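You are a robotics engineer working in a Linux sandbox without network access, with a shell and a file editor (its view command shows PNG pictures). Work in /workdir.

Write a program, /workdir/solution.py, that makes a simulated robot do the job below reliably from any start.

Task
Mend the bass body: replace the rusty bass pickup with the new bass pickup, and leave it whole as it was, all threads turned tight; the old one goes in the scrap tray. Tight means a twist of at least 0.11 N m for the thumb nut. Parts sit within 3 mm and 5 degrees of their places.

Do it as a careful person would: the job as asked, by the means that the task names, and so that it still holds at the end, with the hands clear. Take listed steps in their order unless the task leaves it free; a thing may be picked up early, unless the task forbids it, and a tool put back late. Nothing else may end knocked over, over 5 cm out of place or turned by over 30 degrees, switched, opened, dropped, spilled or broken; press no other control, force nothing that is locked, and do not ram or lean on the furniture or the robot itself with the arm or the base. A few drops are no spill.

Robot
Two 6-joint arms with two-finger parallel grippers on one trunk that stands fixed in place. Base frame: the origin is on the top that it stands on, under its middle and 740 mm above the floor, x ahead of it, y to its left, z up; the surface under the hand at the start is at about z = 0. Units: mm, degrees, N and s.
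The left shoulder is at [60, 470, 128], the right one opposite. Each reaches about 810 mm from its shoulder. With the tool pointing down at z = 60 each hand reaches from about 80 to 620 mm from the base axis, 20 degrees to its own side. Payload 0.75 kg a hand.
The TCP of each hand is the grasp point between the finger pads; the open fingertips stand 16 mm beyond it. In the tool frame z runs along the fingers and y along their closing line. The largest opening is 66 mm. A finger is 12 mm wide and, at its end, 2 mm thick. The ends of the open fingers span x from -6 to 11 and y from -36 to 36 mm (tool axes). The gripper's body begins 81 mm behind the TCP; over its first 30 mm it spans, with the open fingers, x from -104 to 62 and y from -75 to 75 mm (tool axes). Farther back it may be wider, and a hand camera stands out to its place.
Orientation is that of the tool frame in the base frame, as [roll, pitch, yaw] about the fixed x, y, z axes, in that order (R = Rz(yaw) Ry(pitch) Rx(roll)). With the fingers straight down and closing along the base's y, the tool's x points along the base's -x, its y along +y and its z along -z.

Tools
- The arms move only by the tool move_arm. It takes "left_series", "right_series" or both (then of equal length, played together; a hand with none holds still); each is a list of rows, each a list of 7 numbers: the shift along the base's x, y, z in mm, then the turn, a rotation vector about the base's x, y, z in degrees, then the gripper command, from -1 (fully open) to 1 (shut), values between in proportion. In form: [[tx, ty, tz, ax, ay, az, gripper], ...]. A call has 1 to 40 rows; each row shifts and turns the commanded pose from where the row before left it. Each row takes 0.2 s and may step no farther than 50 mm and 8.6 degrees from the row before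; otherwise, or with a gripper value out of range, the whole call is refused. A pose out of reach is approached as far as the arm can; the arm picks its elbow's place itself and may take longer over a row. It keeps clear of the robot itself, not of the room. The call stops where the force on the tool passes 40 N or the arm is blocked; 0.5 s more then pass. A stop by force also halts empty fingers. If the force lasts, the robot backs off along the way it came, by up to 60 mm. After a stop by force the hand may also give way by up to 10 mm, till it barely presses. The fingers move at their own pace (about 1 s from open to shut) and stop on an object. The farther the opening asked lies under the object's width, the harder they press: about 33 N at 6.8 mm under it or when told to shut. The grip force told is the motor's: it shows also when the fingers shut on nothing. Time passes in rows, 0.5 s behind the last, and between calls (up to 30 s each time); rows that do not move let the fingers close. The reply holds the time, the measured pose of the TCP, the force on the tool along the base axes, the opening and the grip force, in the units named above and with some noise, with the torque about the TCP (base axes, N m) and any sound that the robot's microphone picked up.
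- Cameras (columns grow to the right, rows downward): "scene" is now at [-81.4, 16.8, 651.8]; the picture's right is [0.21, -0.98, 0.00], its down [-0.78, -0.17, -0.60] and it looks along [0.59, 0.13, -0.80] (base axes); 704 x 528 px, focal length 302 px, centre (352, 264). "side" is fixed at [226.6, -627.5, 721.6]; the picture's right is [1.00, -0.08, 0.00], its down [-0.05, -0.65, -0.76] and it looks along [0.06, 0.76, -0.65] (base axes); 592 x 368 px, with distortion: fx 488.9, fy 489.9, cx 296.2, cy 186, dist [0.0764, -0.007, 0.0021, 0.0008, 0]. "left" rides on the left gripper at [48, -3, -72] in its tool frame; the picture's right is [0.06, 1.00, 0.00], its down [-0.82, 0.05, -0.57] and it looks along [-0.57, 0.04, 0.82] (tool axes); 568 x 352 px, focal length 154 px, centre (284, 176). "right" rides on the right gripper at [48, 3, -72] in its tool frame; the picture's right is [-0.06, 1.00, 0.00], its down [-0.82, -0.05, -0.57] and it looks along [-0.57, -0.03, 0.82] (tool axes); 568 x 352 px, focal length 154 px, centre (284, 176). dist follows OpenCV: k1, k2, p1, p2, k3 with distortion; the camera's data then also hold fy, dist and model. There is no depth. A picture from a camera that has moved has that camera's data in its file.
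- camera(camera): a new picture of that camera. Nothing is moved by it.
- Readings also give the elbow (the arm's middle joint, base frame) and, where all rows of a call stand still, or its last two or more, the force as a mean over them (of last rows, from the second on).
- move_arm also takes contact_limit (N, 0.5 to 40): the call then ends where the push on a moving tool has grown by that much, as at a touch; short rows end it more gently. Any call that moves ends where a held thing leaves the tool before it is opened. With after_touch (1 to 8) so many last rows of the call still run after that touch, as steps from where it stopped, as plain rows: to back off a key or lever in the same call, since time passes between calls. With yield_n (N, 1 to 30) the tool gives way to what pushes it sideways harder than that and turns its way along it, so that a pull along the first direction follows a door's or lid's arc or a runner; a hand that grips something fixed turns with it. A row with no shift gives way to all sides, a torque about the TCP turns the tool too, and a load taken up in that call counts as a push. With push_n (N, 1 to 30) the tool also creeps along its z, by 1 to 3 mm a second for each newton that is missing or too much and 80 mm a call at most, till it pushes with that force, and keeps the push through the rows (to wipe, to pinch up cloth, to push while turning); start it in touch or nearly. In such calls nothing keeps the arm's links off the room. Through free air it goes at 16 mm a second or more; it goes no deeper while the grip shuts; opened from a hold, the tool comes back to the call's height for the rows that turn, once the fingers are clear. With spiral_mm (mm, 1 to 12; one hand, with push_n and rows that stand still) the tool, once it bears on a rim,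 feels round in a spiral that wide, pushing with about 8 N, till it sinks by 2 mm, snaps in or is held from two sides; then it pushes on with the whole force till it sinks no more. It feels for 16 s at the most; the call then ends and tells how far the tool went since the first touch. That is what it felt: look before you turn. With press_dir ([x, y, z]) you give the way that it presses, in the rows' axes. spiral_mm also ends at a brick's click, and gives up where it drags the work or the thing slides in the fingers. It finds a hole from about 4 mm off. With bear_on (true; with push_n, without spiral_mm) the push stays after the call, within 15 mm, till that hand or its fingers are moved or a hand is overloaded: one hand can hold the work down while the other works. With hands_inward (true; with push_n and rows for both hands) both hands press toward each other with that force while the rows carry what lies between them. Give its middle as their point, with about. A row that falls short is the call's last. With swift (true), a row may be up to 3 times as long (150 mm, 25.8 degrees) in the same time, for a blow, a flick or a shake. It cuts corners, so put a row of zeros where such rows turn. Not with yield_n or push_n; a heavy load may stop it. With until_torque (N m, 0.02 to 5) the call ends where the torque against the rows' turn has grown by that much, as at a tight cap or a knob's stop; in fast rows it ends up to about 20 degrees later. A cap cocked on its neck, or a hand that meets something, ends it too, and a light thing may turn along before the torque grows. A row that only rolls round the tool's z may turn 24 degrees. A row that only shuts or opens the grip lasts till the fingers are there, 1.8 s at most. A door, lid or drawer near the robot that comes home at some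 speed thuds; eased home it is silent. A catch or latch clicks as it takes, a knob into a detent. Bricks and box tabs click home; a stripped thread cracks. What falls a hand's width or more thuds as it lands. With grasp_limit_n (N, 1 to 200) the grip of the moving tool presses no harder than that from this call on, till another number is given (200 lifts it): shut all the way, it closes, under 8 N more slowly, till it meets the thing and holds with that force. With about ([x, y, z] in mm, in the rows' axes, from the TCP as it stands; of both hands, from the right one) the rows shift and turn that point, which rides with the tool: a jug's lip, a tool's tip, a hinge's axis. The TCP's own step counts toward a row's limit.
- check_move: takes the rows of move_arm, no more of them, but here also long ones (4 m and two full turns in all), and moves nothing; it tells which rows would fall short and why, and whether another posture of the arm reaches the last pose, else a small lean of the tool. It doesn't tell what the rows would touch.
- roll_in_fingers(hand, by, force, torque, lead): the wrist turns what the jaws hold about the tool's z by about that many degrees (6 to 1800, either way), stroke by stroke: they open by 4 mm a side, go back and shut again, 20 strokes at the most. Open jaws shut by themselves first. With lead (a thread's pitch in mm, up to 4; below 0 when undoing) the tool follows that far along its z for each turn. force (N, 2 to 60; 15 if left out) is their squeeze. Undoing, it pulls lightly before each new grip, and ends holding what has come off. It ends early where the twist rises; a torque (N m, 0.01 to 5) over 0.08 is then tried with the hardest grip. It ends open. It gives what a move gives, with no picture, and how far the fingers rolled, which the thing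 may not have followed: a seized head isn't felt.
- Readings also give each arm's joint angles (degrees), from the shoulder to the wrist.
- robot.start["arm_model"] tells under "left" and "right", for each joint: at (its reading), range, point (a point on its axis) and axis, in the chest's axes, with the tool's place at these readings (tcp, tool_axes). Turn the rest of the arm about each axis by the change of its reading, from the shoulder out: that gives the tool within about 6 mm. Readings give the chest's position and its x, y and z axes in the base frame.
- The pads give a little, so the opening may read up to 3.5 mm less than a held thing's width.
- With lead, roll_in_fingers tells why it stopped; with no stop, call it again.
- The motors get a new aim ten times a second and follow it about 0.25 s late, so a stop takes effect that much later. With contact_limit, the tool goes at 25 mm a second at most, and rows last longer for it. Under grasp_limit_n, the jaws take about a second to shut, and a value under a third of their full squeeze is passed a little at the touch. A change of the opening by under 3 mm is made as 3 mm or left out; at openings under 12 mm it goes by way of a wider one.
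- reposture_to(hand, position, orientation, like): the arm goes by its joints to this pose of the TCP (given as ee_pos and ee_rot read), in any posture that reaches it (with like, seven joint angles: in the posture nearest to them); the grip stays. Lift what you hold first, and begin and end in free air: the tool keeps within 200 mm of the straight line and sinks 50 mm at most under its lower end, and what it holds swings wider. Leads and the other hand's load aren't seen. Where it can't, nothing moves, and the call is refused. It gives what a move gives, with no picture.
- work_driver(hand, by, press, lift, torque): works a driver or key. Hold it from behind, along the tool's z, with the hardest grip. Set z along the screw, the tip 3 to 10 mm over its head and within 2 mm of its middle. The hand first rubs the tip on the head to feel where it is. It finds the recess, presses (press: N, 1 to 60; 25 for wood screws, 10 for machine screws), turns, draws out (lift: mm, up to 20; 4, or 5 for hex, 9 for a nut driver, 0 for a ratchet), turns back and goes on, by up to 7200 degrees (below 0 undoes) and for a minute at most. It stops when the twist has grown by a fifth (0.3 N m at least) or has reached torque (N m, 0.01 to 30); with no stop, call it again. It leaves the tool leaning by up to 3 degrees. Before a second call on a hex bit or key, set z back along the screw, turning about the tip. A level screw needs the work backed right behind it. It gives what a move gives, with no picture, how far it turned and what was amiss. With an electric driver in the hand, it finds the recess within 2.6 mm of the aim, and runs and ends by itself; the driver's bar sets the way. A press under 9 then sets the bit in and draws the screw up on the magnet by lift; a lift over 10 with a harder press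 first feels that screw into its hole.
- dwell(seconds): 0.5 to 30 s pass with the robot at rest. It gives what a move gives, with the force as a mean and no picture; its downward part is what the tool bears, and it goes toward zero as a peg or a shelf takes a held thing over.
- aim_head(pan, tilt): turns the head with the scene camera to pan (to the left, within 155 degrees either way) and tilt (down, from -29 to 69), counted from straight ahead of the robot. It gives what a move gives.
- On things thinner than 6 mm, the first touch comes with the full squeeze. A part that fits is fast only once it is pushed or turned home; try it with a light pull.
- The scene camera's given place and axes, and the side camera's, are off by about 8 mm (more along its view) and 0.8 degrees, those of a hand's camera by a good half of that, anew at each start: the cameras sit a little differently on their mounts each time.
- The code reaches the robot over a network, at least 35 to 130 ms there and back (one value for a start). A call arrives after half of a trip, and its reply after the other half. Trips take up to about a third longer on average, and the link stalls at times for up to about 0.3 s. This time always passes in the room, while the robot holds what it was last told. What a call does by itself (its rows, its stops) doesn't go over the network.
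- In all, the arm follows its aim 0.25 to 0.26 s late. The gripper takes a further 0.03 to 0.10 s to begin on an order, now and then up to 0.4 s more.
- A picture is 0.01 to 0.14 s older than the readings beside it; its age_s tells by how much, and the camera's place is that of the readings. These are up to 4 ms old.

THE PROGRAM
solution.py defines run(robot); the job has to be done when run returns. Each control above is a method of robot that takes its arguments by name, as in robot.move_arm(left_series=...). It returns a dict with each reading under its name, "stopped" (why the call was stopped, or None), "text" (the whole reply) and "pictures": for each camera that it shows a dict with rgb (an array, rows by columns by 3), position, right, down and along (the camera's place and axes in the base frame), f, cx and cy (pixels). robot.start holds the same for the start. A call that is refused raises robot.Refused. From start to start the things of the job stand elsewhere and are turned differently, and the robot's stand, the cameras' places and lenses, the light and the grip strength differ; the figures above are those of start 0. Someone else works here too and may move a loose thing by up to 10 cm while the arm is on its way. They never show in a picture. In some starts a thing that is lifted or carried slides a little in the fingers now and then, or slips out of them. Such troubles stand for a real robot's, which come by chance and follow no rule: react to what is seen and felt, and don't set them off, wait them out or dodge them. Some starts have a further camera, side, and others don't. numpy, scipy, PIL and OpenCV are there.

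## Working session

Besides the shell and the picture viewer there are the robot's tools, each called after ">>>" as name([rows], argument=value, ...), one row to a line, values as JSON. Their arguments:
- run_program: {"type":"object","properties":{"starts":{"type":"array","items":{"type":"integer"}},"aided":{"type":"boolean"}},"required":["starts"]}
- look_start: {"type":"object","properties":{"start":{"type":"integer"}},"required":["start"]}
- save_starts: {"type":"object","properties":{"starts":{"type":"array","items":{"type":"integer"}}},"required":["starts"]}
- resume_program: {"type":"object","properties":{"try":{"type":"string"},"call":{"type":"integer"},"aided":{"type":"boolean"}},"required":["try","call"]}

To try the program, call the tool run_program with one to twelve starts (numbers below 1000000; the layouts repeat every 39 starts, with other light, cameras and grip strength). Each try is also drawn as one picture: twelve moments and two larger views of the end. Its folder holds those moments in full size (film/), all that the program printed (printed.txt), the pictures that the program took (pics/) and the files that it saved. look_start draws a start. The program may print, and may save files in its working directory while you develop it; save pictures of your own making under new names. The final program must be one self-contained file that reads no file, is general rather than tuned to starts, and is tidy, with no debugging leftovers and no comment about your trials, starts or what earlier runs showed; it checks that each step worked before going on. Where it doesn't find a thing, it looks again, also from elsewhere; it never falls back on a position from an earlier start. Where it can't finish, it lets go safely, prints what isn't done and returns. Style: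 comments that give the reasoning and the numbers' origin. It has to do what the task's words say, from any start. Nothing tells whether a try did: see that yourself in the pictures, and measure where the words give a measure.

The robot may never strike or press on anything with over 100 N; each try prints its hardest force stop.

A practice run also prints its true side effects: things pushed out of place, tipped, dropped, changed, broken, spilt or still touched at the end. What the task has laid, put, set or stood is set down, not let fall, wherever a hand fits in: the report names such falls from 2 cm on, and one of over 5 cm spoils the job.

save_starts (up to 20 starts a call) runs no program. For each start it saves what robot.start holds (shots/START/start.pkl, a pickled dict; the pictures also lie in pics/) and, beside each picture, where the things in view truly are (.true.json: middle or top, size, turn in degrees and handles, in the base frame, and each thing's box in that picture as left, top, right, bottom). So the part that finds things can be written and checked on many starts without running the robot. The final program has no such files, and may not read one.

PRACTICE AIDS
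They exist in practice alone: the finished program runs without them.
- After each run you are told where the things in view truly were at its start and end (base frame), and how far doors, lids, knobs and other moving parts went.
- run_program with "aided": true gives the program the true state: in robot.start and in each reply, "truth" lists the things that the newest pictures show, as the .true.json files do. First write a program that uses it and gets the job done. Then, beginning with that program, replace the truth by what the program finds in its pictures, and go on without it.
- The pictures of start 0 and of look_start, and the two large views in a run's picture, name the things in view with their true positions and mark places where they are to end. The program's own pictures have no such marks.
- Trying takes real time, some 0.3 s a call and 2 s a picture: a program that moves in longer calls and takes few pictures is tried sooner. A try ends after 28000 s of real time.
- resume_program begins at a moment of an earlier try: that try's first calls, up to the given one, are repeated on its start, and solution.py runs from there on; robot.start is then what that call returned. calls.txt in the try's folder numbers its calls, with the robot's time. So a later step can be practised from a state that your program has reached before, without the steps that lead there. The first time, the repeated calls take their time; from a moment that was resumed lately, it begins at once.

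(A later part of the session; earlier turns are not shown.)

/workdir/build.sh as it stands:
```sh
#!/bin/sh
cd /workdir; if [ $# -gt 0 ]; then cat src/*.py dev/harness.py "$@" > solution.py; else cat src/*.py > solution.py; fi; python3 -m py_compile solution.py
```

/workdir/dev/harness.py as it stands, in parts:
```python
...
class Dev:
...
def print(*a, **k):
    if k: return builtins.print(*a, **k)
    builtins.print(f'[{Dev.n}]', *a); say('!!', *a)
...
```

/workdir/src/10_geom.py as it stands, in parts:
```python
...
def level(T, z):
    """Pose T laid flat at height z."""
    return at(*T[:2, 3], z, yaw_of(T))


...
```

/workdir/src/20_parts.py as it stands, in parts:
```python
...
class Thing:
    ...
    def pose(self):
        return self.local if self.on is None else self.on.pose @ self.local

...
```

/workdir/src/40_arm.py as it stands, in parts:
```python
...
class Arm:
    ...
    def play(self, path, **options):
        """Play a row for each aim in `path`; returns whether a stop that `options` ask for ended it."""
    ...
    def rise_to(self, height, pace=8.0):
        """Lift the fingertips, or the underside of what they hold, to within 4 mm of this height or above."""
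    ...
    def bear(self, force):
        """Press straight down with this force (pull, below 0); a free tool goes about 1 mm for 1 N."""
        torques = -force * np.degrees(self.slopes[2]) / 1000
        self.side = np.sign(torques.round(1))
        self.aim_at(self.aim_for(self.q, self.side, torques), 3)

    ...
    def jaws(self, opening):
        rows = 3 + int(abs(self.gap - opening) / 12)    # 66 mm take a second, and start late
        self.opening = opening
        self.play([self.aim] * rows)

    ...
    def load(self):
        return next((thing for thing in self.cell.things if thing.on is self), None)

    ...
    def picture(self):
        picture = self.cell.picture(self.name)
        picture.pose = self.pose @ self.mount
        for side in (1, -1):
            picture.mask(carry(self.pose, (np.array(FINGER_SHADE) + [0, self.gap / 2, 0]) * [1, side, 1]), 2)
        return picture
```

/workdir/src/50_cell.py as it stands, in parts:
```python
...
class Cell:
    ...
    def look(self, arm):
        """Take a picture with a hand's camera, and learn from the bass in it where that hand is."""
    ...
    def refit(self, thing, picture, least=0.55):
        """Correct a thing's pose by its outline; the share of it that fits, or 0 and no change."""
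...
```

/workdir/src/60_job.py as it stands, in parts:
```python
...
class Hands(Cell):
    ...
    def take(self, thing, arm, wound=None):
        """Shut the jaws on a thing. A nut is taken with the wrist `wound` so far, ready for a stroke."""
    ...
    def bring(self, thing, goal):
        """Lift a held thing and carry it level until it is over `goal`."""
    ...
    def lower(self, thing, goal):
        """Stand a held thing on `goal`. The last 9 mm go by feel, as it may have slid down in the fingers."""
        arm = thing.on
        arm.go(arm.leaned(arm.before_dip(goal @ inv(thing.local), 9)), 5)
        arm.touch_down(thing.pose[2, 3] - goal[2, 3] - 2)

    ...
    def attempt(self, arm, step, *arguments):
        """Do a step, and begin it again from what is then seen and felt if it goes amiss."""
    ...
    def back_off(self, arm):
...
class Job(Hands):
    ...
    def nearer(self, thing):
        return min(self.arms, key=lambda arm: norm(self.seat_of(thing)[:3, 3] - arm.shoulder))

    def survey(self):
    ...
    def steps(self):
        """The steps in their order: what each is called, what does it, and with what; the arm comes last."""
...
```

>>> resume_program(try="045_start67", call=37, aided=true)

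```text
start 67: the program crashed; ended at 69 s after 3 calls; force stops 0; side effects: none; picture: runs/047_start67/film.png
truly, at the start (base frame, mm): bass pickguard middle [326.0, -40.0, 49.0], turned -90.0 degrees; bass pickup middle [335.0, -70.0, 42.0], turned -90.0 degrees; bass pickup middle [430.0, 223.0, 14.0], turned -70.0 degrees; thumb nut middle [403.0, 51.0, 48.0], turned -90.0 degrees; thumb nut middle [263.0, -107.0, 48.0], turned -90.0 degrees; volume knob middle [253.0, 43.0, 53.0], turned -90.0 degrees; rusty bass pickup middle [335.0, 10.0, 42.0], turned -90.0 degrees; scrap tray top [279.0, 312.0, 4.0], turned -50.0 degrees; bass body middle [336.0, -23.0, 27.0], turned -90.0 degrees; bass body leaflet middle [579.0, -128.0, 139.0], turned -93.0 degrees; string retainer middle [321.0, -275.0, 14.0], turned 180.0 degrees; bushing nut middle [275.0, -275.0, 20.0], turned -90.0 degrees; scrap tray middle [279.0, 312.0, 12.0], turned -50.0 degrees; string nut middle [365.0, -305.0, 18.0], turned 0.0 degrees; bushing nut middle [225.0, -275.0, 20.0], turned -90.0 degrees; parts board middle [295.0, -305.0, 10.0], turned -90.0 degrees
truly, at the end (base frame, mm): bass pickguard middle [325.0, -40.0, 49.0], turned -90.0 degrees; bass pickup middle [335.0, -70.0, 42.0], turned -90.0 degrees; bass pickup middle [430.0, 223.0, 14.0], turned -70.0 degrees; thumb nut middle [403.0, 51.0, 48.0], turned -90.0 degrees; thumb nut middle [263.0, -107.0, 48.0], turned -90.0 degrees; volume knob middle [276.0, 109.0, 50.0], turned -102.0 degrees; rusty bass pickup middle [335.0, 10.0, 42.0], turned -90.0 degrees; scrap tray top [279.0, 312.0, 4.0], turned -50.0 degrees; bass body middle [335.0, -23.0, 27.0], turned -90.0 degrees; bushing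 nut middle [275.0, -275.0, 20.0], turned -90.0 degrees; bushing nut middle [225.0, -275.0, 20.0], turned -90.0 degrees; bushing nut middle [275.0, -330.0, 20.0], turned -90.0 degrees; bushing nut middle [225.0, -330.0, 20.0], turned -90.0 degrees; string retainer middle [321.0, -275.0, 14.0], turned 180.0 degrees; truss rod cover middle [321.0, -329.0, 17.0], turned -90.0 degrees; parts board middle [295.0, -305.0, 10.0], turned -90.0 degrees
scene {'name': 'volume knob', 'centre': [276.0, 109.0, 50.0], 'size': [21.0, 21.0, 20.0], 'yaw': -102.0, 'tilt': 0, 'foot_top_z': [40.0, 60.0]}
scene {'name': 'bass body', 'centre': [335.0, -23.0, 27.0], 'size': [352.0, 264.0, 54.0], 'yaw': -90.0, 'tilt': 0, 'foot_top_z': [0.0, 55.0]}
left {'name': 'volume knob', 'centre': [276.0, 109.0, 50.0], 'size': [21.0, 21.0, 20.0], 'yaw': -102.0, 'tilt': 0, 'foot_top_z': [40.0, 60.0]}
left {'name': 'bass body', 'centre': [335.0, -23.0, 27.0], 'size': [352.0, 264.0, 54.0], 'yaw': -90.0, 'tilt': 0, 'foot_top_z': [0.0, 55.0]}
right {'name': 'volume knob', 'centre': [276.0, 109.0, 50.0], 'size': [21.0, 21.0, 20.0], 'yaw': -102.0, 'tilt': 0, 'foot_top_z': [40.0, 60.0]}
right {'name': 'bass body', 'centre': [335.0, -23.0, 27.0], 'size': [352.0, 264.0, 54.0], 'yaw': -90.0, 'tilt': 0, 'foot_top_z': [0.0, 55.0]}
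Traceback (most recent call last):
  File "solution.py", line 8, in run
    print(r["left_ee_pos"], r["left_ee_rot"], r["left_finger_gap"], r["right_ee_pos"], r["right_ee_rot"], r["right_finger_gap"])
          ~^^^^^^^^^^^^^^^
KeyError: 'left_ee_pos'
```

```bash
cd /workdir && cat > solution.py <<'EOF'
def run(robot):
    r = robot.start
    print([r.get(k) for k in ("left_ee_pos", "left_ee_rot", "left_finger_gap", "left_ft_force", "left_wrist_torque")])
    r = robot.camera(camera="left")
    for t in r["truth"]:
        if "knob" in t["name"]:
            print(t)
EOF
ls runs/045_start67/pics | head -30; python3 - <<'EOF'
import json,glob
for f in sorted(glob.glob('/workdir/runs/045_start67/pics/*.json'))[:14]:
    d=json.load(open(f)); print(f.split('/')[-1], {k:d[k] for k in ('position','right') if k in d})
EOF
```

```text
000_left.json
000_left.png
000_right.json
000_right.png
000_scene.json
000_scene.png
000_side.json
000_side.png
004_right.json
004_right.png
008_left.json
008_left.png
010_left.json
010_left.png
012_left.json
012_left.png
015_left.json
015_left.png
020_right.json
020_right.png
022_right.json
022_right.png
037_left.json
037_left.png
048_left.json
048_left.png
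050_left.json
050_left.png
052_left.json
052_left.png
000_left.json {'position': [237.4, 204.0, 365.8], 'right': [-0.0571, 0.9983, 0.0104]}
000_right.json {'position': [302.7, -43.4, 294.8], 'right': [0.0563, 0.9983, -0.0155]}
000_scene.json {'position': [-79.3, 23.7, 656.7], 'right': [0.2818, -0.9595, 0.0]}
000_side.json {'position': [-42.6, -398.2, 859.1], 'right': [0.7928, -0.6095, 0.0]}
004_right.json {'position': [316.3, -56.3, 228.4], 'right': [0.0572, 0.9982, -0.018]}
008_left.json {'position': [294.7, -6.7, 227.9], 'right': [-0.0492, 0.9988, -0.0007]}
010_left.json {'position': [202.6, 44.2, 171.0], 'right': [-0.1049, 0.9943, 0.0167]}
012_left.json {'position': [204.5, 44.9, 157.0], 'right': [-0.1085, 0.994, 0.0121]}
015_left.json {'position': [206.3, 43.3, 134.1], 'right': [-0.1118, 0.9937, 0.0132]}
020_right.json {'position': [217.3, -99.9, 172.9], 'right': [0.0048, 0.871, 0.4912]}
022_right.json {'position': [214.0, -103.1, 123.8], 'right': [-0.0033, 0.8689, 0.4949]}
037_left.json {'position': [229.4, 108.3, 155.5], 'right': [-0.1088, 0.9941, 0.0017]}
048_left.json {'position': [450.2, 29.8, 170.2], 'right': [-0.4723, -0.8812, 0.0196]}
050_left.json {'position': [450.8, 31.6, 148.2], 'right': [-0.471, -0.8819, 0.0199]}
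```

>>> resume_program(try="045_start67", call=14, aided=true)

```text
start 67: the program ran to its end; ended at 23 s after 1 calls; force stops 0; side effects: bass knob is still touched; picture: runs/048_start67/film.png
truly, at the start (base frame, mm): bass pickguard middle [326.0, -40.0, 49.0], turned -90.0 degrees; bass pickup middle [335.0, -70.0, 42.0], turned -90.0 degrees; bass pickup middle [430.0, 223.0, 14.0], turned -70.0 degrees; thumb nut middle [403.0, 51.0, 48.0], turned -90.0 degrees; thumb nut middle [263.0, -107.0, 48.0], turned -90.0 degrees; volume knob middle [253.0, 43.0, 53.0], turned -90.0 degrees; rusty bass pickup middle [335.0, 10.0, 42.0], turned -90.0 degrees; scrap tray top [279.0, 312.0, 4.0], turned -50.0 degrees; bass body middle [336.0, -23.0, 27.0], turned -90.0 degrees; bass body leaflet middle [579.0, -128.0, 139.0], turned -93.0 degrees; string retainer middle [321.0, -275.0, 14.0], turned 180.0 degrees; bushing nut middle [275.0, -275.0, 20.0], turned -90.0 degrees; scrap tray middle [279.0, 312.0, 12.0], turned -50.0 degrees; string nut middle [365.0, -305.0, 18.0], turned 0.0 degrees; bushing nut middle [225.0, -275.0, 20.0], turned -90.0 degrees; parts board middle [295.0, -305.0, 10.0], turned -90.0 degrees
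truly, at the end (base frame, mm): bass pickguard middle [326.0, -40.0, 49.0], turned -90.0 degrees; bass pickup middle [335.0, -70.0, 42.0], turned -90.0 degrees; bass pickup middle [430.0, 223.0, 14.0], turned -70.0 degrees; thumb nut middle [403.0, 51.0, 48.0], turned -90.0 degrees; thumb nut middle [263.0, -107.0, 48.0], turned -90.0 degrees; volume knob middle [253.0, 43.0, 53.0], turned -90.0 degrees; rusty bass pickup middle [335.0, 10.0, 42.0], turned -90.0 degrees; scrap tray top [279.0, 312.0, 4.0], turned -50.0 degrees; bass body middle [336.0, -23.0, 27.0], turned -90.0 degrees; bushing nut middle [275.0, -275.0, 20.0], turned -90.0 degrees; bushing nut middle [225.0, -275.0, 20.0], turned -90.0 degrees; bushing nut middle [275.0, -330.0, 20.0], turned -90.0 degrees; bushing nut middle [225.0, -330.0, 20.0], turned -90.0 degrees; string retainer middle [321.0, -275.0, 14.0], turned 180.0 degrees; truss rod cover middle [321.0, -329.0, 17.0], turned -90.0 degrees; parts board middle [295.0, -305.0, 10.0], turned -90.0 degrees
[[254.9, 48.4, 63.0], [179.8, -1.8, -177.1], 19.9, [0.8, -0.5, -0.1], [0.06, -0.02, -0.03]]
{'name': 'volume knob', 'centre': [253.0, 43.0, 53.0], 'size': [21.0, 21.0, 20.0], 'yaw': -90.0, 'tilt': 0, 'foot_top_z': [43.0, 63.0]}
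```

>>> resume_program(try="045_start67", call=28, aided=true)

```text
start 67: the program ran to its end; ended at 51 s after 1 calls; force stops 0; side effects: bass knob is still touched; picture: runs/049_start67/film.png
truly, at the start (base frame, mm): bass pickguard middle [326.0, -40.0, 49.0], turned -90.0 degrees; bass pickup middle [335.0, -70.0, 42.0], turned -90.0 degrees; bass pickup middle [430.0, 223.0, 14.0], turned -70.0 degrees; thumb nut middle [403.0, 51.0, 48.0], turned -90.0 degrees; thumb nut middle [263.0, -107.0, 48.0], turned -90.0 degrees; volume knob middle [253.0, 43.0, 53.0], turned -90.0 degrees; rusty bass pickup middle [335.0, 10.0, 42.0], turned -90.0 degrees; scrap tray top [279.0, 312.0, 4.0], turned -50.0 degrees; bass body middle [336.0, -23.0, 27.0], turned -90.0 degrees; bass body leaflet middle [579.0, -128.0, 139.0], turned -93.0 degrees; string retainer middle [321.0, -275.0, 14.0], turned 180.0 degrees; bushing nut middle [275.0, -275.0, 20.0], turned -90.0 degrees; scrap tray middle [279.0, 312.0, 12.0], turned -50.0 degrees; string nut middle [365.0, -305.0, 18.0], turned 0.0 degrees; bushing nut middle [225.0, -275.0, 20.0], turned -90.0 degrees; parts board middle [295.0, -305.0, 10.0], turned -90.0 degrees
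truly, at the end (base frame, mm): bass pickguard middle [325.0, -40.0, 49.0], turned -90.0 degrees; bass pickup middle [335.0, -70.0, 42.0], turned -90.0 degrees; bass pickup middle [430.0, 223.0, 14.0], turned -70.0 degrees; thumb nut middle [403.0, 51.0, 48.0], turned -90.0 degrees; thumb nut middle [263.0, -107.0, 48.0], turned -90.0 degrees; volume knob middle [276.0, 109.0, 75.0], turned -90.0 degrees; rusty bass pickup middle [335.0, 10.0, 42.0], turned -90.0 degrees; scrap tray top [279.0, 312.0, 4.0], turned -50.0 degrees; bass body middle [335.0, -23.0, 27.0], turned -90.0 degrees; bushing nut middle [275.0, -275.0, 20.0], turned -90.0 degrees; bushing nut middle [225.0, -275.0, 20.0], turned -90.0 degrees; bushing nut middle [275.0, -330.0, 20.0], turned -90.0 degrees; bushing nut middle [225.0, -330.0, 20.0], turned -90.0 degrees; string retainer middle [321.0, -275.0, 14.0], turned 180.0 degrees; truss rod cover middle [321.0, -329.0, 17.0], turned -90.0 degrees; parts board middle [295.0, -305.0, 10.0], turned -90.0 degrees
[[276.8, 113.7, 84.4], [-180.0, -2.0, -177.2], 19.9, [3.0, -3.9, -0.8], [0.09, 0.02, -0.04]]
{'name': 'volume knob', 'centre': [276.0, 109.0, 75.0], 'size': [21.0, 21.0, 20.0], 'yaw': -90.0, 'tilt': 1, 'foot_top_z': [65.0, 85.0]}
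```

>>> resume_program(try="045_start67", call=32, aided=true)

```text
start 67: the program ran to its end; ended at 56 s after 1 calls; force stops 0; side effects: bass knob is still touched; picture: runs/050_start67/film.png
truly, at the start (base frame, mm): bass pickguard middle [326.0, -40.0, 49.0], turned -90.0 degrees; bass pickup middle [335.0, -70.0, 42.0], turned -90.0 degrees; bass pickup middle [430.0, 223.0, 14.0], turned -70.0 degrees; thumb nut middle [403.0, 51.0, 48.0], turned -90.0 degrees; thumb nut middle [263.0, -107.0, 48.0], turned -90.0 degrees; volume knob middle [253.0, 43.0, 53.0], turned -90.0 degrees; rusty bass pickup middle [335.0, 10.0, 42.0], turned -90.0 degrees; scrap tray top [279.0, 312.0, 4.0], turned -50.0 degrees; bass body middle [336.0, -23.0, 27.0], turned -90.0 degrees; bass body leaflet middle [579.0, -128.0, 139.0], turned -93.0 degrees; string retainer middle [321.0, -275.0, 14.0], turned 180.0 degrees; bushing nut middle [275.0, -275.0, 20.0], turned -90.0 degrees; scrap tray middle [279.0, 312.0, 12.0], turned -50.0 degrees; string nut middle [365.0, -305.0, 18.0], turned 0.0 degrees; bushing nut middle [225.0, -275.0, 20.0], turned -90.0 degrees; parts board middle [295.0, -305.0, 10.0], turned -90.0 degrees
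truly, at the end (base frame, mm): bass pickguard middle [325.0, -40.0, 49.0], turned -90.0 degrees; bass pickup middle [335.0, -70.0, 42.0], turned -90.0 degrees; bass pickup middle [430.0, 223.0, 14.0], turned -70.0 degrees; thumb nut middle [403.0, 51.0, 48.0], turned -90.0 degrees; thumb nut middle [263.0, -107.0, 48.0], turned -90.0 degrees; volume knob middle [276.0, 109.0, 50.0], turned -90.0 degrees; rusty bass pickup middle [335.0, 10.0, 42.0], turned -90.0 degrees; scrap tray top [279.0, 312.0, 4.0], turned -50.0 degrees; bass body middle [335.0, -23.0, 27.0], turned -90.0 degrees; bushing nut middle [275.0, -275.0, 20.0], turned -90.0 degrees; bushing nut middle [225.0, -275.0, 20.0], turned -90.0 degrees; bushing nut middle [275.0, -330.0, 20.0], turned -90.0 degrees; bushing nut middle [225.0, -330.0, 20.0], turned -90.0 degrees; string retainer middle [321.0, -275.0, 14.0], turned 180.0 degrees; truss rod cover middle [321.0, -329.0, 17.0], turned -90.0 degrees; parts board middle [295.0, -305.0, 10.0], turned -90.0 degrees
[[277.0, 113.9, 59.7], [-179.7, -1.8, -177.0], 19.9, [-1.7, 4.3, 6.6], [0.09, 0.01, -0.02]]
{'name': 'volume knob', 'centre': [276.0, 109.0, 50.0], 'size': [21.0, 21.0, 20.0], 'yaw': -90.0, 'tilt': 1, 'foot_top_z': [40.0, 60.0]}
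```

>>> resume_program(try="045_start67", call=33, aided=true)

```text
start 67: the program ran to its end; ended at 58 s after 1 calls; force stops 0; side effects: none; picture: runs/051_start67/film.png
truly, at the start (base frame, mm): bass pickguard middle [326.0, -40.0, 49.0], turned -90.0 degrees; bass pickup middle [335.0, -70.0, 42.0], turned -90.0 degrees; bass pickup middle [430.0, 223.0, 14.0], turned -70.0 degrees; thumb nut middle [403.0, 51.0, 48.0], turned -90.0 degrees; thumb nut middle [263.0, -107.0, 48.0], turned -90.0 degrees; volume knob middle [253.0, 43.0, 53.0], turned -90.0 degrees; rusty bass pickup middle [335.0, 10.0, 42.0], turned -90.0 degrees; scrap tray top [279.0, 312.0, 4.0], turned -50.0 degrees; bass body middle [336.0, -23.0, 27.0], turned -90.0 degrees; bass body leaflet middle [579.0, -128.0, 139.0], turned -93.0 degrees; string retainer middle [321.0, -275.0, 14.0], turned 180.0 degrees; bushing nut middle [275.0, -275.0, 20.0], turned -90.0 degrees; scrap tray middle [279.0, 312.0, 12.0], turned -50.0 degrees; string nut middle [365.0, -305.0, 18.0], turned 0.0 degrees; bushing nut middle [225.0, -275.0, 20.0], turned -90.0 degrees; parts board middle [295.0, -305.0, 10.0], turned -90.0 degrees
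truly, at the end (base frame, mm): bass pickguard middle [325.0, -40.0, 49.0], turned -90.0 degrees; bass pickup middle [335.0, -70.0, 42.0], turned -90.0 degrees; bass pickup middle [430.0, 223.0, 14.0], turned -70.0 degrees; thumb nut middle [403.0, 51.0, 48.0], turned -90.0 degrees; thumb nut middle [263.0, -107.0, 48.0], turned -90.0 degrees; volume knob middle [276.0, 109.0, 50.0], turned -90.0 degrees; rusty bass pickup middle [335.0, 10.0, 42.0], turned -90.0 degrees; scrap tray top [279.0, 312.0, 4.0], turned -50.0 degrees; bass body middle [335.0, -23.0, 27.0], turned -90.0 degrees; bushing nut middle [275.0, -275.0, 20.0], turned -90.0 degrees; bushing nut middle [225.0, -275.0, 20.0], turned -90.0 degrees; bushing nut middle [275.0, -330.0, 20.0], turned -90.0 degrees; bushing nut middle [225.0, -330.0, 20.0], turned -90.0 degrees; string retainer middle [321.0, -275.0, 14.0], turned 180.0 degrees; truss rod cover middle [321.0, -329.0, 17.0], turned -90.0 degrees; parts board middle [295.0, -305.0, 10.0], turned -90.0 degrees
[[276.7, 114.1, 57.0], [-180.0, -2.0, -177.0], 35.7, [-0.1, 1.2, 0.9], [0.11, 0.04, -0.04]]
{'name': 'volume knob', 'centre': [276.0, 109.0, 50.0], 'size': [21.0, 21.0, 20.0], 'yaw': -90.0, 'tilt': 0, 'foot_top_z': [40.0, 60.0]}
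```

>>> resume_program(try="045_start67", call=34, aided=true)

```text
start 67: the program ran to its end; ended at 60 s after 1 calls; force stops 0; side effects: none; picture: runs/052_start67/film.png
truly, at the start (base frame, mm): bass pickguard middle [326.0, -40.0, 49.0], turned -90.0 degrees; bass pickup middle [335.0, -70.0, 42.0], turned -90.0 degrees; bass pickup middle [430.0, 223.0, 14.0], turned -70.0 degrees; thumb nut middle [403.0, 51.0, 48.0], turned -90.0 degrees; thumb nut middle [263.0, -107.0, 48.0], turned -90.0 degrees; volume knob middle [253.0, 43.0, 53.0], turned -90.0 degrees; rusty bass pickup middle [335.0, 10.0, 42.0], turned -90.0 degrees; scrap tray top [279.0, 312.0, 4.0], turned -50.0 degrees; bass body middle [336.0, -23.0, 27.0], turned -90.0 degrees; bass body leaflet middle [579.0, -128.0, 139.0], turned -93.0 degrees; string retainer middle [321.0, -275.0, 14.0], turned 180.0 degrees; bushing nut middle [275.0, -275.0, 20.0], turned -90.0 degrees; scrap tray middle [279.0, 312.0, 12.0], turned -50.0 degrees; string nut middle [365.0, -305.0, 18.0], turned 0.0 degrees; bushing nut middle [225.0, -275.0, 20.0], turned -90.0 degrees; parts board middle [295.0, -305.0, 10.0], turned -90.0 degrees
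truly, at the end (base frame, mm): bass pickguard middle [325.0, -40.0, 49.0], turned -90.0 degrees; bass pickup middle [335.0, -70.0, 42.0], turned -90.0 degrees; bass pickup middle [430.0, 223.0, 14.0], turned -70.0 degrees; thumb nut middle [403.0, 51.0, 48.0], turned -90.0 degrees; thumb nut middle [263.0, -107.0, 48.0], turned -90.0 degrees; volume knob middle [276.0, 109.0, 50.0], turned -90.0 degrees; rusty bass pickup middle [335.0, 10.0, 42.0], turned -90.0 degrees; scrap tray top [279.0, 312.0, 4.0], turned -50.0 degrees; bass body middle [335.0, -23.0, 27.0], turned -90.0 degrees; bushing nut middle [275.0, -275.0, 20.0], turned -90.0 degrees; bushing nut middle [225.0, -275.0, 20.0], turned -90.0 degrees; bushing nut middle [275.0, -330.0, 20.0], turned -90.0 degrees; bushing nut middle [225.0, -330.0, 20.0], turned -90.0 degrees; string retainer middle [321.0, -275.0, 14.0], turned 180.0 degrees; truss rod cover middle [321.0, -329.0, 17.0], turned -90.0 degrees; parts board middle [295.0, -305.0, 10.0], turned -90.0 degrees
[[277.0, 114.5, 87.5], [179.8, -1.9, -177.1], 35.7, [0.7, 0.0, -2.5], [-0.09, -0.05, -0.03]]
{'name': 'volume knob', 'centre': [276.0, 109.0, 50.0], 'size': [21.0, 21.0, 20.0], 'yaw': -90.0, 'tilt': 0, 'foot_top_z': [40.0, 60.0]}
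```

```bash
cd /workdir && cat > solution.py <<'EOF'
def run(robot):
    r = robot.start
    print([r.get(k) for k in ("left_ee_pos", "left_ee_rot", "left_finger_gap", "left_ft_force", "left_wrist_torque")])
    for i in range(4):
        r = robot.camera(camera="scene")
        for t in r["truth"]:
            if "knob" in t["name"]:
                print(t)
        robot.dwell(seconds=3)
EOF
```

```text
(no output)
```

>>> resume_program(try="045_start67", call=35, aided=true)

```text
start 67: the program ran to its end; ended at 76 s after 8 calls; force stops 0; side effects: none; picture: runs/053_start67/film.png
truly, at the start (base frame, mm): bass pickguard middle [326.0, -40.0, 49.0], turned -90.0 degrees; bass pickup middle [335.0, -70.0, 42.0], turned -90.0 degrees; bass pickup middle [430.0, 223.0, 14.0], turned -70.0 degrees; thumb nut middle [403.0, 51.0, 48.0], turned -90.0 degrees; thumb nut middle [263.0, -107.0, 48.0], turned -90.0 degrees; volume knob middle [253.0, 43.0, 53.0], turned -90.0 degrees; rusty bass pickup middle [335.0, 10.0, 42.0], turned -90.0 degrees; scrap tray top [279.0, 312.0, 4.0], turned -50.0 degrees; bass body middle [336.0, -23.0, 27.0], turned -90.0 degrees; bass body leaflet middle [579.0, -128.0, 139.0], turned -93.0 degrees; string retainer middle [321.0, -275.0, 14.0], turned 180.0 degrees; bushing nut middle [275.0, -275.0, 20.0], turned -90.0 degrees; scrap tray middle [279.0, 312.0, 12.0], turned -50.0 degrees; string nut middle [365.0, -305.0, 18.0], turned 0.0 degrees; bushing nut middle [225.0, -275.0, 20.0], turned -90.0 degrees; parts board middle [295.0, -305.0, 10.0], turned -90.0 degrees
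truly, at the end (base frame, mm): bass pickguard middle [325.0, -40.0, 49.0], turned -90.0 degrees; bass pickup middle [335.0, -70.0, 42.0], turned -90.0 degrees; bass pickup middle [430.0, 223.0, 14.0], turned -70.0 degrees; thumb nut middle [403.0, 51.0, 48.0], turned -90.0 degrees; thumb nut middle [263.0, -107.0, 48.0], turned -90.0 degrees; volume knob middle [276.0, 109.0, 50.0], turned -90.0 degrees; rusty bass pickup middle [335.0, 10.0, 42.0], turned -90.0 degrees; scrap tray top [279.0, 312.0, 4.0], turned -50.0 degrees; bass body middle [335.0, -23.0, 27.0], turned -90.0 degrees; bushing nut middle [275.0, -275.0, 20.0], turned -90.0 degrees; bushing nut middle [225.0, -275.0, 20.0], turned -90.0 degrees; bushing nut middle [275.0, -330.0, 20.0], turned -90.0 degrees; bushing nut middle [225.0, -330.0, 20.0], turned -90.0 degrees; string retainer middle [321.0, -275.0, 14.0], turned 180.0 degrees; truss rod cover middle [321.0, -329.0, 17.0], turned -90.0 degrees; parts board middle [295.0, -305.0, 10.0], turned -90.0 degrees
[[276.7, 114.3, 101.7], [-179.9, -1.9, -177.1], 32.9, [0.6, 0.0, -2.5], [-0.07, -0.08, -0.03]]
{'name': 'volume knob', 'centre': [276.0, 109.0, 50.0], 'size': [21.0, 21.0, 20.0], 'yaw': -90.0, 'tilt': 0, 'foot_top_z': [40.0, 60.0]}
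{'name': 'volume knob', 'centre': [276.0, 109.0, 50.0], 'size': [21.0, 21.0, 20.0], 'yaw': -90.0, 'tilt': 0, 'foot_top_z': [40.0, 60.0]}
{'name': 'volume knob', 'centre': [276.0, 109.0, 50.0], 'size': [21.0, 21.0, 20.0], 'yaw': -90.0, 'tilt': 0, 'foot_top_z': [40.0, 60.0]}
{'name': 'volume knob', 'centre': [276.0, 109.0, 50.0], 'size': [21.0, 21.0, 20.0], 'yaw': -90.0, 'tilt': 0, 'foot_top_z': [40.0, 60.0]}
```

>>> resume_program(try="045_start67", call=36, aided=true)

```text
start 67: the program ran to its end; ended at 83 s after 8 calls; force stops 0; side effects: none; picture: runs/054_start67/film.png
truly, at the start (base frame, mm): bass pickguard middle [326.0, -40.0, 49.0], turned -90.0 degrees; bass pickup middle [335.0, -70.0, 42.0], turned -90.0 degrees; bass pickup middle [430.0, 223.0, 14.0], turned -70.0 degrees; thumb nut middle [403.0, 51.0, 48.0], turned -90.0 degrees; thumb nut middle [263.0, -107.0, 48.0], turned -90.0 degrees; volume knob middle [253.0, 43.0, 53.0], turned -90.0 degrees; rusty bass pickup middle [335.0, 10.0, 42.0], turned -90.0 degrees; scrap tray top [279.0, 312.0, 4.0], turned -50.0 degrees; bass body middle [336.0, -23.0, 27.0], turned -90.0 degrees; bass body leaflet middle [579.0, -128.0, 139.0], turned -93.0 degrees; string retainer middle [321.0, -275.0, 14.0], turned 180.0 degrees; bushing nut middle [275.0, -275.0, 20.0], turned -90.0 degrees; scrap tray middle [279.0, 312.0, 12.0], turned -50.0 degrees; string nut middle [365.0, -305.0, 18.0], turned 0.0 degrees; bushing nut middle [225.0, -275.0, 20.0], turned -90.0 degrees; parts board middle [295.0, -305.0, 10.0], turned -90.0 degrees
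truly, at the end (base frame, mm): bass pickguard middle [325.0, -40.0, 49.0], turned -90.0 degrees; bass pickup middle [335.0, -70.0, 42.0], turned -90.0 degrees; bass pickup middle [430.0, 223.0, 14.0], turned -70.0 degrees; thumb nut middle [403.0, 51.0, 48.0], turned -90.0 degrees; thumb nut middle [263.0, -107.0, 48.0], turned -90.0 degrees; volume knob middle [276.0, 109.0, 50.0], turned -90.0 degrees; rusty bass pickup middle [335.0, 10.0, 42.0], turned -90.0 degrees; scrap tray top [279.0, 312.0, 4.0], turned -50.0 degrees; bass body middle [335.0, -23.0, 27.0], turned -90.0 degrees; bushing nut middle [275.0, -275.0, 20.0], turned -90.0 degrees; bushing nut middle [225.0, -275.0, 20.0], turned -90.0 degrees; bushing nut middle [275.0, -330.0, 20.0], turned -90.0 degrees; bushing nut middle [225.0, -330.0, 20.0], turned -90.0 degrees; string retainer middle [321.0, -275.0, 14.0], turned 180.0 degrees; truss rod cover middle [321.0, -329.0, 17.0], turned -90.0 degrees; parts board middle [295.0, -305.0, 10.0], turned -90.0 degrees
[[405.4, 53.4, 101.9], [178.6, 1.9, -31.6], 32.9, [-3.9, 5.3, -1.3], [-0.05, -0.08, -0.02]]
{'name': 'volume knob', 'centre': [276.0, 109.0, 50.0], 'size': [21.0, 21.0, 20.0], 'yaw': -90.0, 'tilt': 0, 'foot_top_z': [40.0, 60.0]}
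{'name': 'volume knob', 'centre': [276.0, 109.0, 50.0], 'size': [21.0, 21.0, 20.0], 'yaw': -90.0, 'tilt': 0, 'foot_top_z': [40.0, 60.0]}
{'name': 'volume knob', 'centre': [276.0, 109.0, 50.0], 'size': [21.0, 21.0, 20.0], 'yaw': -90.0, 'tilt': 0, 'foot_top_z': [40.0, 60.0]}
{'name': 'volume knob', 'centre': [276.0, 109.0, 50.0], 'size': [21.0, 21.0, 20.0], 'yaw': -90.0, 'tilt': 0, 'foot_top_z': [40.0, 60.0]}
```

```bash
cd /workdir && cat dev/harness.py; cat tr.sh
```

```text
# ---- DEV HARNESS ----
import traceback, pickle, os, sys, glob, builtins
np.set_printoptions(precision=1, suppress=True, linewidth=200)
class Dev:
    n = 0; log = []; states = {}; truth = None; out = None; t = 0
def say(*a): print(*a, file=Dev.out, flush=True)
def tw(T): return np.r_[T[:3, 3], Rot.from_matrix(T[:3, :3]).as_rotvec(degrees=True)]
def fm(v, d=1): return ' '.join(f'{x:.{d}f}'.replace('-0.0', '0.0') for x in v)
def tipstr(job, arm):
    B = inv(job.body.pose) if job.body.local is not None else np.eye(4)
    T = B @ (arm.load.pose if arm.load else arm.pose @ at(z=TIP) @ DOWN)
    return f"{'*' if arm.load else ''}[{fm(T[:3, 3])}|{fm(np.r_[np.degrees(T[:2, 2]), yaw_of(T)])}]"
SKIP = ('left_', 'right_', 'chest', 'head pan', 't:', 'left joints', 'right joints')
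_call, _picture, _look, _refit, _cand, _ft, _attempt = Cell.call, Cell.picture, Cell.look, Cell.refit, Cell.candidates, Picture.fit_things, Hands.attempt
def snapshot(job):
    objs = list(job.arms) + job.all; ref = lambda o: None if o is None else objs.index(o)
    return dict(arms=[{k: v for k, v in vars(a).items() if k != 'cell'} for a in job.arms],
                job={k: v for k, v in vars(job).items() if k in ('doubt', 'heard')},
                things=[(ref(t.on), t.local, t.seated) for t in job.all],
                more=[(t.seat, t.bay and (ref(t.bay[0]), t.bay[1]), t.false_leads, t.misfits) for t in job.all], x=[(t.fallen, t.slant) for t in job.all], left=len(getattr(job, 'to_do', [])))
def unpack(job, s):
    objs = list(job.arms) + job.all; vars(job).update(s['job'])
    for a, d in zip(job.arms, s['arms']): vars(a).update(d)
    for t, (on, t.local, t.seated) in zip(job.all, s['things']): t.on = None if on is None else objs[on]
    for t, (t.seat, bay, t.false_leads, t.misfits) in zip(job.all, s.get('more', [])): t.bay = bay and (None if bay[0] is None else objs[bay[0]], bay[1])
    for t, (t.fallen, t.slant) in zip(job.all, s.get('x', [])): pass
    if 'left' in s and job.body.local is not None: job.to_do = job.steps()[10 - s['left']:]
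def who():
    f = [f.name for f in traceback.extract_stack()[:-2] if f.name not in ('play', 'move', 'aim_at', 'dlook', '<genexpr>')]
    return '.'.join(f[-2:])
def dcall(self, control, **a):
    Dev.states[Dev.n] = pickle.dumps(snapshot(self))
    hook = globals().get('hook')
    r = hook(self, control, a) if hook else None
    if r is None: r = _call(self, control, **a)
    Dev.n += 1; Dev.t = r['t']
    h = a.get('hand') or ('left' if 'left_series' in a else 'right'); arm = self.arms[h == 'right']
    extra = ' | '.join(l for l in r['text'].split('\n') if not l.startswith(SKIP)).replace('; the commanded pose is now the measured one', '!')
    say(f"{Dev.n} {h[0].upper()} {who()} {tipstr(self, arm)} F[{fm(arm.force, 0)}] M{arm.torque[2]} g{arm.gap} {extra}")
    Dev.log.append(dict(n=Dev.n, control=control, a=a, r={k: v for k, v in r.items() if k != 'pictures'}))
    return r
def dpicture(self, camera):
    Dev.states[Dev.n] = pickle.dumps(snapshot(self))
    r = self.robot.camera(camera=camera); Dev.n += 1; Dev.truth = r.get('truth')
    Dev.log.append(dict(n=Dev.n, control='camera', camera=camera, pic=dict(r['pictures'][camera]), truth=Dev.truth))
    return Picture(r['pictures'][camera])
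def dlook(self, arm):
    Dev.hits = ''; before = inv(self.body.pose) @ arm.pose @ at(z=TIP); p = _look(self, arm)
    say(f"{Dev.n}   look [{fm(apart(inv(self.body.pose) @ arm.pose @ at(z=TIP), before))}]{Dev.hits} {'' if p.sure else 'UNSURE'}")
    return p
def dft(self, things, *a, **k):
    m, h = _ft(self, things, *a, **k); Dev.hits += f' {h.sum()}/{len(h)}'
    return m, h
def drefit(self, thing, picture, *a):
    Dev.hits = ''; before = thing.pose; ok = _refit(self, thing, picture, *a)
    say(f"{Dev.n}   refit {thing.name} [{fm(apart(thing.pose, before))}]{Dev.hits} {'' if ok else 'FAILED'}")
    return ok
def dcand(self, thing, *a, **k):
    c = _cand(self, thing, *a, **k); say(f"{Dev.n}   cand {thing.name}", *[f'[{fm(p[:3, 3], 0)} {yaw_of(p):.0f}]' for p in c[:4]]); return c
def dattempt(self, arm, step, *a):
    say('==', Dev.n, f'({10 - len(self.to_do)},', step.__name__)
    try: return _attempt(self, arm, step, *a)
    except Exception: say(traceback.format_exc()); raise
def print(*a, **k):
    if k: return builtins.print(*a, **k)
    builtins.print(f'[{Dev.n}]', *a); say('!!', *a)
Dev.hits = ''; Dev.marks = []
Cell.call, Cell.picture, Cell.look, Cell.refit, Cell.candidates, Picture.fit_things, Hands.attempt = dcall, dpicture, dlook, drefit, dcand, dft, dattempt
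def restore(job, run, n):
    D = pickle.load(open(sorted(glob.glob(f'/workdir/runs/{run}*'))[0] + '/log.pkl', 'rb'))
    unpack(job, pickle.loads(D['states'][n])); Dev.n = n
    job.robot.start.setdefault('pictures', {})['scene'] = D['start']['pictures']['scene']
    for a in job.arms: a.take(job.robot.start)
_run, _init = run, Cell.__init__
def dinit(self, robot): _init(self, robot); Dev.job = self
Cell.__init__ = dinit
def run(robot):
    Dev.out = open('trace.txt', 'w'); Dev.n = 0; Dev.log = []; Dev.states = {}; Dev.marks = []
    try:
        if 'exp' in globals(): j = Job(robot); exp(j, *j.arms)
        else: _run(robot)
    except Exception as e:
        say(traceback.format_exc()); print('CRASH', repr(e))
    finally:
        Dev.states[Dev.n] = pickle.dumps(snapshot(Dev.job)); None
        pickle.dump({e['n']: cv2.imencode('.png', e['pic'].pop('rgb'))[1] for e in Dev.log if 'pic' in e}, open('pic.pkl', 'wb'))
        pickle.dump(dict(log=Dev.log, states=Dev.states, start=robot.start), open('log.pkl', 'wb'))
#!/bin/sh
# tr.sh RUN_startS from to [width] [grep]
awk -v a=$2 -v b=$3 '{ if ($1+0>0) n=$1; else if ($1=="==") n=$2 } n>=a && n<=b' /workdir/runs/$1/trace.txt | sed 's/stopped in row/row/; s/the right tool went since the first touch/went/; s/the left tool went since the first touch/went/; s/ (left hand)//; s/ (right hand)//; s/row .: it sank and bears again, or is held from two sides/SANK/; s/ M-\?0\.0[0-9]* / /; s/\[0.0 0.0 0.0 0.0 0.0 0.0\]/[]/; s/ 0.0 0.0 0.0\]/]/' | grep -E "${5:-.}" | cut -c1-${4:-150}
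```

```bash
cd /workdir && cat > solution.py <<'EOF'
def run(robot):
    for cam in ("left", "scene", "left"):
        r = robot.camera(camera=cam)
        print(cam, r["pictures"][cam]["position"], [(t["centre"], t["yaw"]) for t in r["truth"] if "knob" in t["name"]])
EOF
cat runs/047_start67/calls.txt | tail -12; echo; tail -20 runs/054_start67/calls.txt
```

```text
29 50.6 s camera
30 53.1 s move_arm
31 54.9 s move_arm
32 56.3 s move_arm
33 57.9 s move_arm
34 60.0 s move_arm
35 61.5 s move_arm
36 68.3 s move_arm
37 68.4 s camera
38 68.5 s camera
39 68.5 s camera
40 68.6 s camera

25 42.1 s move_arm
26 45.4 s move_arm
27 48.2 s move_arm
28 50.6 s move_arm
29 50.6 s camera
30 53.1 s move_arm
31 54.9 s move_arm
32 56.3 s move_arm
33 57.9 s move_arm
34 60.0 s move_arm
35 61.5 s move_arm
36 68.3 s move_arm
37 68.3 s camera
38 72.0 s dwell
39 72.0 s camera
40 75.6 s dwell
41 75.7 s camera
42 79.3 s dwell
43 79.3 s camera
44 82.9 s dwell
```

>>> resume_program(try="045_start67", call=36, aided=true)

```text
start 67: the program ran to its end; ended at 69 s after 3 calls; force stops 0; side effects: none; picture: runs/055_start67/film.png
truly, at the start (base frame, mm): bass pickguard middle [326.0, -40.0, 49.0], turned -90.0 degrees; bass pickup middle [335.0, -70.0, 42.0], turned -90.0 degrees; bass pickup middle [430.0, 223.0, 14.0], turned -70.0 degrees; thumb nut middle [403.0, 51.0, 48.0], turned -90.0 degrees; thumb nut middle [263.0, -107.0, 48.0], turned -90.0 degrees; volume knob middle [253.0, 43.0, 53.0], turned -90.0 degrees; rusty bass pickup middle [335.0, 10.0, 42.0], turned -90.0 degrees; scrap tray top [279.0, 312.0, 4.0], turned -50.0 degrees; bass body middle [336.0, -23.0, 27.0], turned -90.0 degrees; bass body leaflet middle [579.0, -128.0,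 139.0], turned -93.0 degrees; string retainer middle [321.0, -275.0, 14.0], turned 180.0 degrees; bushing nut middle [275.0, -275.0, 20.0], turned -90.0 degrees; scrap tray middle [279.0, 312.0, 12.0], turned -50.0 degrees; string nut middle [365.0, -305.0, 18.0], turned 0.0 degrees; bushing nut middle [225.0, -275.0, 20.0], turned -90.0 degrees; parts board middle [295.0, -305.0, 10.0], turned -90.0 degrees
truly, at the end (base frame, mm): bass pickguard middle [325.0, -40.0, 49.0], turned -90.0 degrees; bass pickup middle [335.0, -70.0, 42.0], turned -90.0 degrees; bass pickup middle [430.0, 223.0, 14.0], turned -70.0 degrees; thumb nut middle [403.0, 51.0, 48.0], turned -90.0 degrees; thumb nut middle [263.0, -107.0, 48.0], turned -90.0 degrees; volume knob middle [276.0, 109.0, 50.0], turned -90.0 degrees; rusty bass pickup middle [335.0, 10.0, 42.0], turned -90.0 degrees; scrap tray top [279.0, 312.0, 4.0], turned -50.0 degrees; bass body middle [335.0, -23.0, 27.0], turned -90.0 degrees; bushing nut middle [275.0, -275.0, 20.0], turned -90.0 degrees; bushing nut middle [225.0, -275.0, 20.0], turned -90.0 degrees; bushing nut middle [275.0, -330.0, 20.0], turned -90.0 degrees; bushing nut middle [225.0, -330.0, 20.0], turned -90.0 degrees; string retainer middle [321.0, -275.0, 14.0], turned 180.0 degrees; truss rod cover middle [321.0, -329.0, 17.0], turned -90.0 degrees; parts board middle [295.0, -305.0, 10.0], turned -90.0 degrees
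left [451.6  29.9 169.4] [([276.0, 109.0, 50.0], -90.0)]
scene [-79.3  23.7 656.7] [([276.0, 109.0, 50.0], -90.0)]
left [451.7  30.  169.5] [([276.0, 109.0, 50.0], -90.0)]
```

```bash
cd /workdir && cat > dev/k2.py <<'EOF'
def kyaw(j, arm):
    j.picture(arm.name)
    t = {x['name']: x for x in Dev.truth}
    return t['volume knob']['yaw'] if 'volume knob' in t else np.nan

def exp(j, L, R):
    j.survey(); j.to_do = j.steps()
    k = j.knob; arm = j.nearer(k); out = []
    y0 = kyaw(j, arm)
    j.attempt(arm, j.knob_off, arm)
    y = kyaw(j, arm); first = y - y0
    for i in range(15):
        v = 'ABC'[i % 3]
        try:
            j.take(k, arm)
            y1 = kyaw(j, arm)
            goal = j.body.pose @ k.bay[1]
            j.bring(k, goal); j.refit(k, j.look(arm)); goal = j.body.pose @ k.bay[1]
            j.lower(k, goal)
            if v != 'A': arm.bear(0)
            if v == 'C': arm.play([arm.aim] * 4, grasp_limit_n=6)
            y2 = kyaw(j, arm); f = arm.force[2]; z = arm.tips
            k.put(k.pose, j.body); arm.jaws(k.width + 16); sink = z - arm.tips
            if v == 'C': arm.play([arm.aim], grasp_limit_n=200)
            arm.rise_to(k.pose[2, 3] + k.height + 12); k.put(level(k.pose, 40), j.body)
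            y3 = kyaw(j, arm)
            out.append(f'{v}{y1 - y:+.0f}{y2 - y1:+.0f}{y3 - y2:+.0f}({f:.0f},{sink:.1f})'); y = y3
        except Mishap as m:
            out.append(f'{v}!{m}'); j.back_off(arm); y = kyaw(j, arm)
    print(f'first {first:+.0f}', *out)
EOF
./build.sh dev/k2.py
```

```text
(no output)
```

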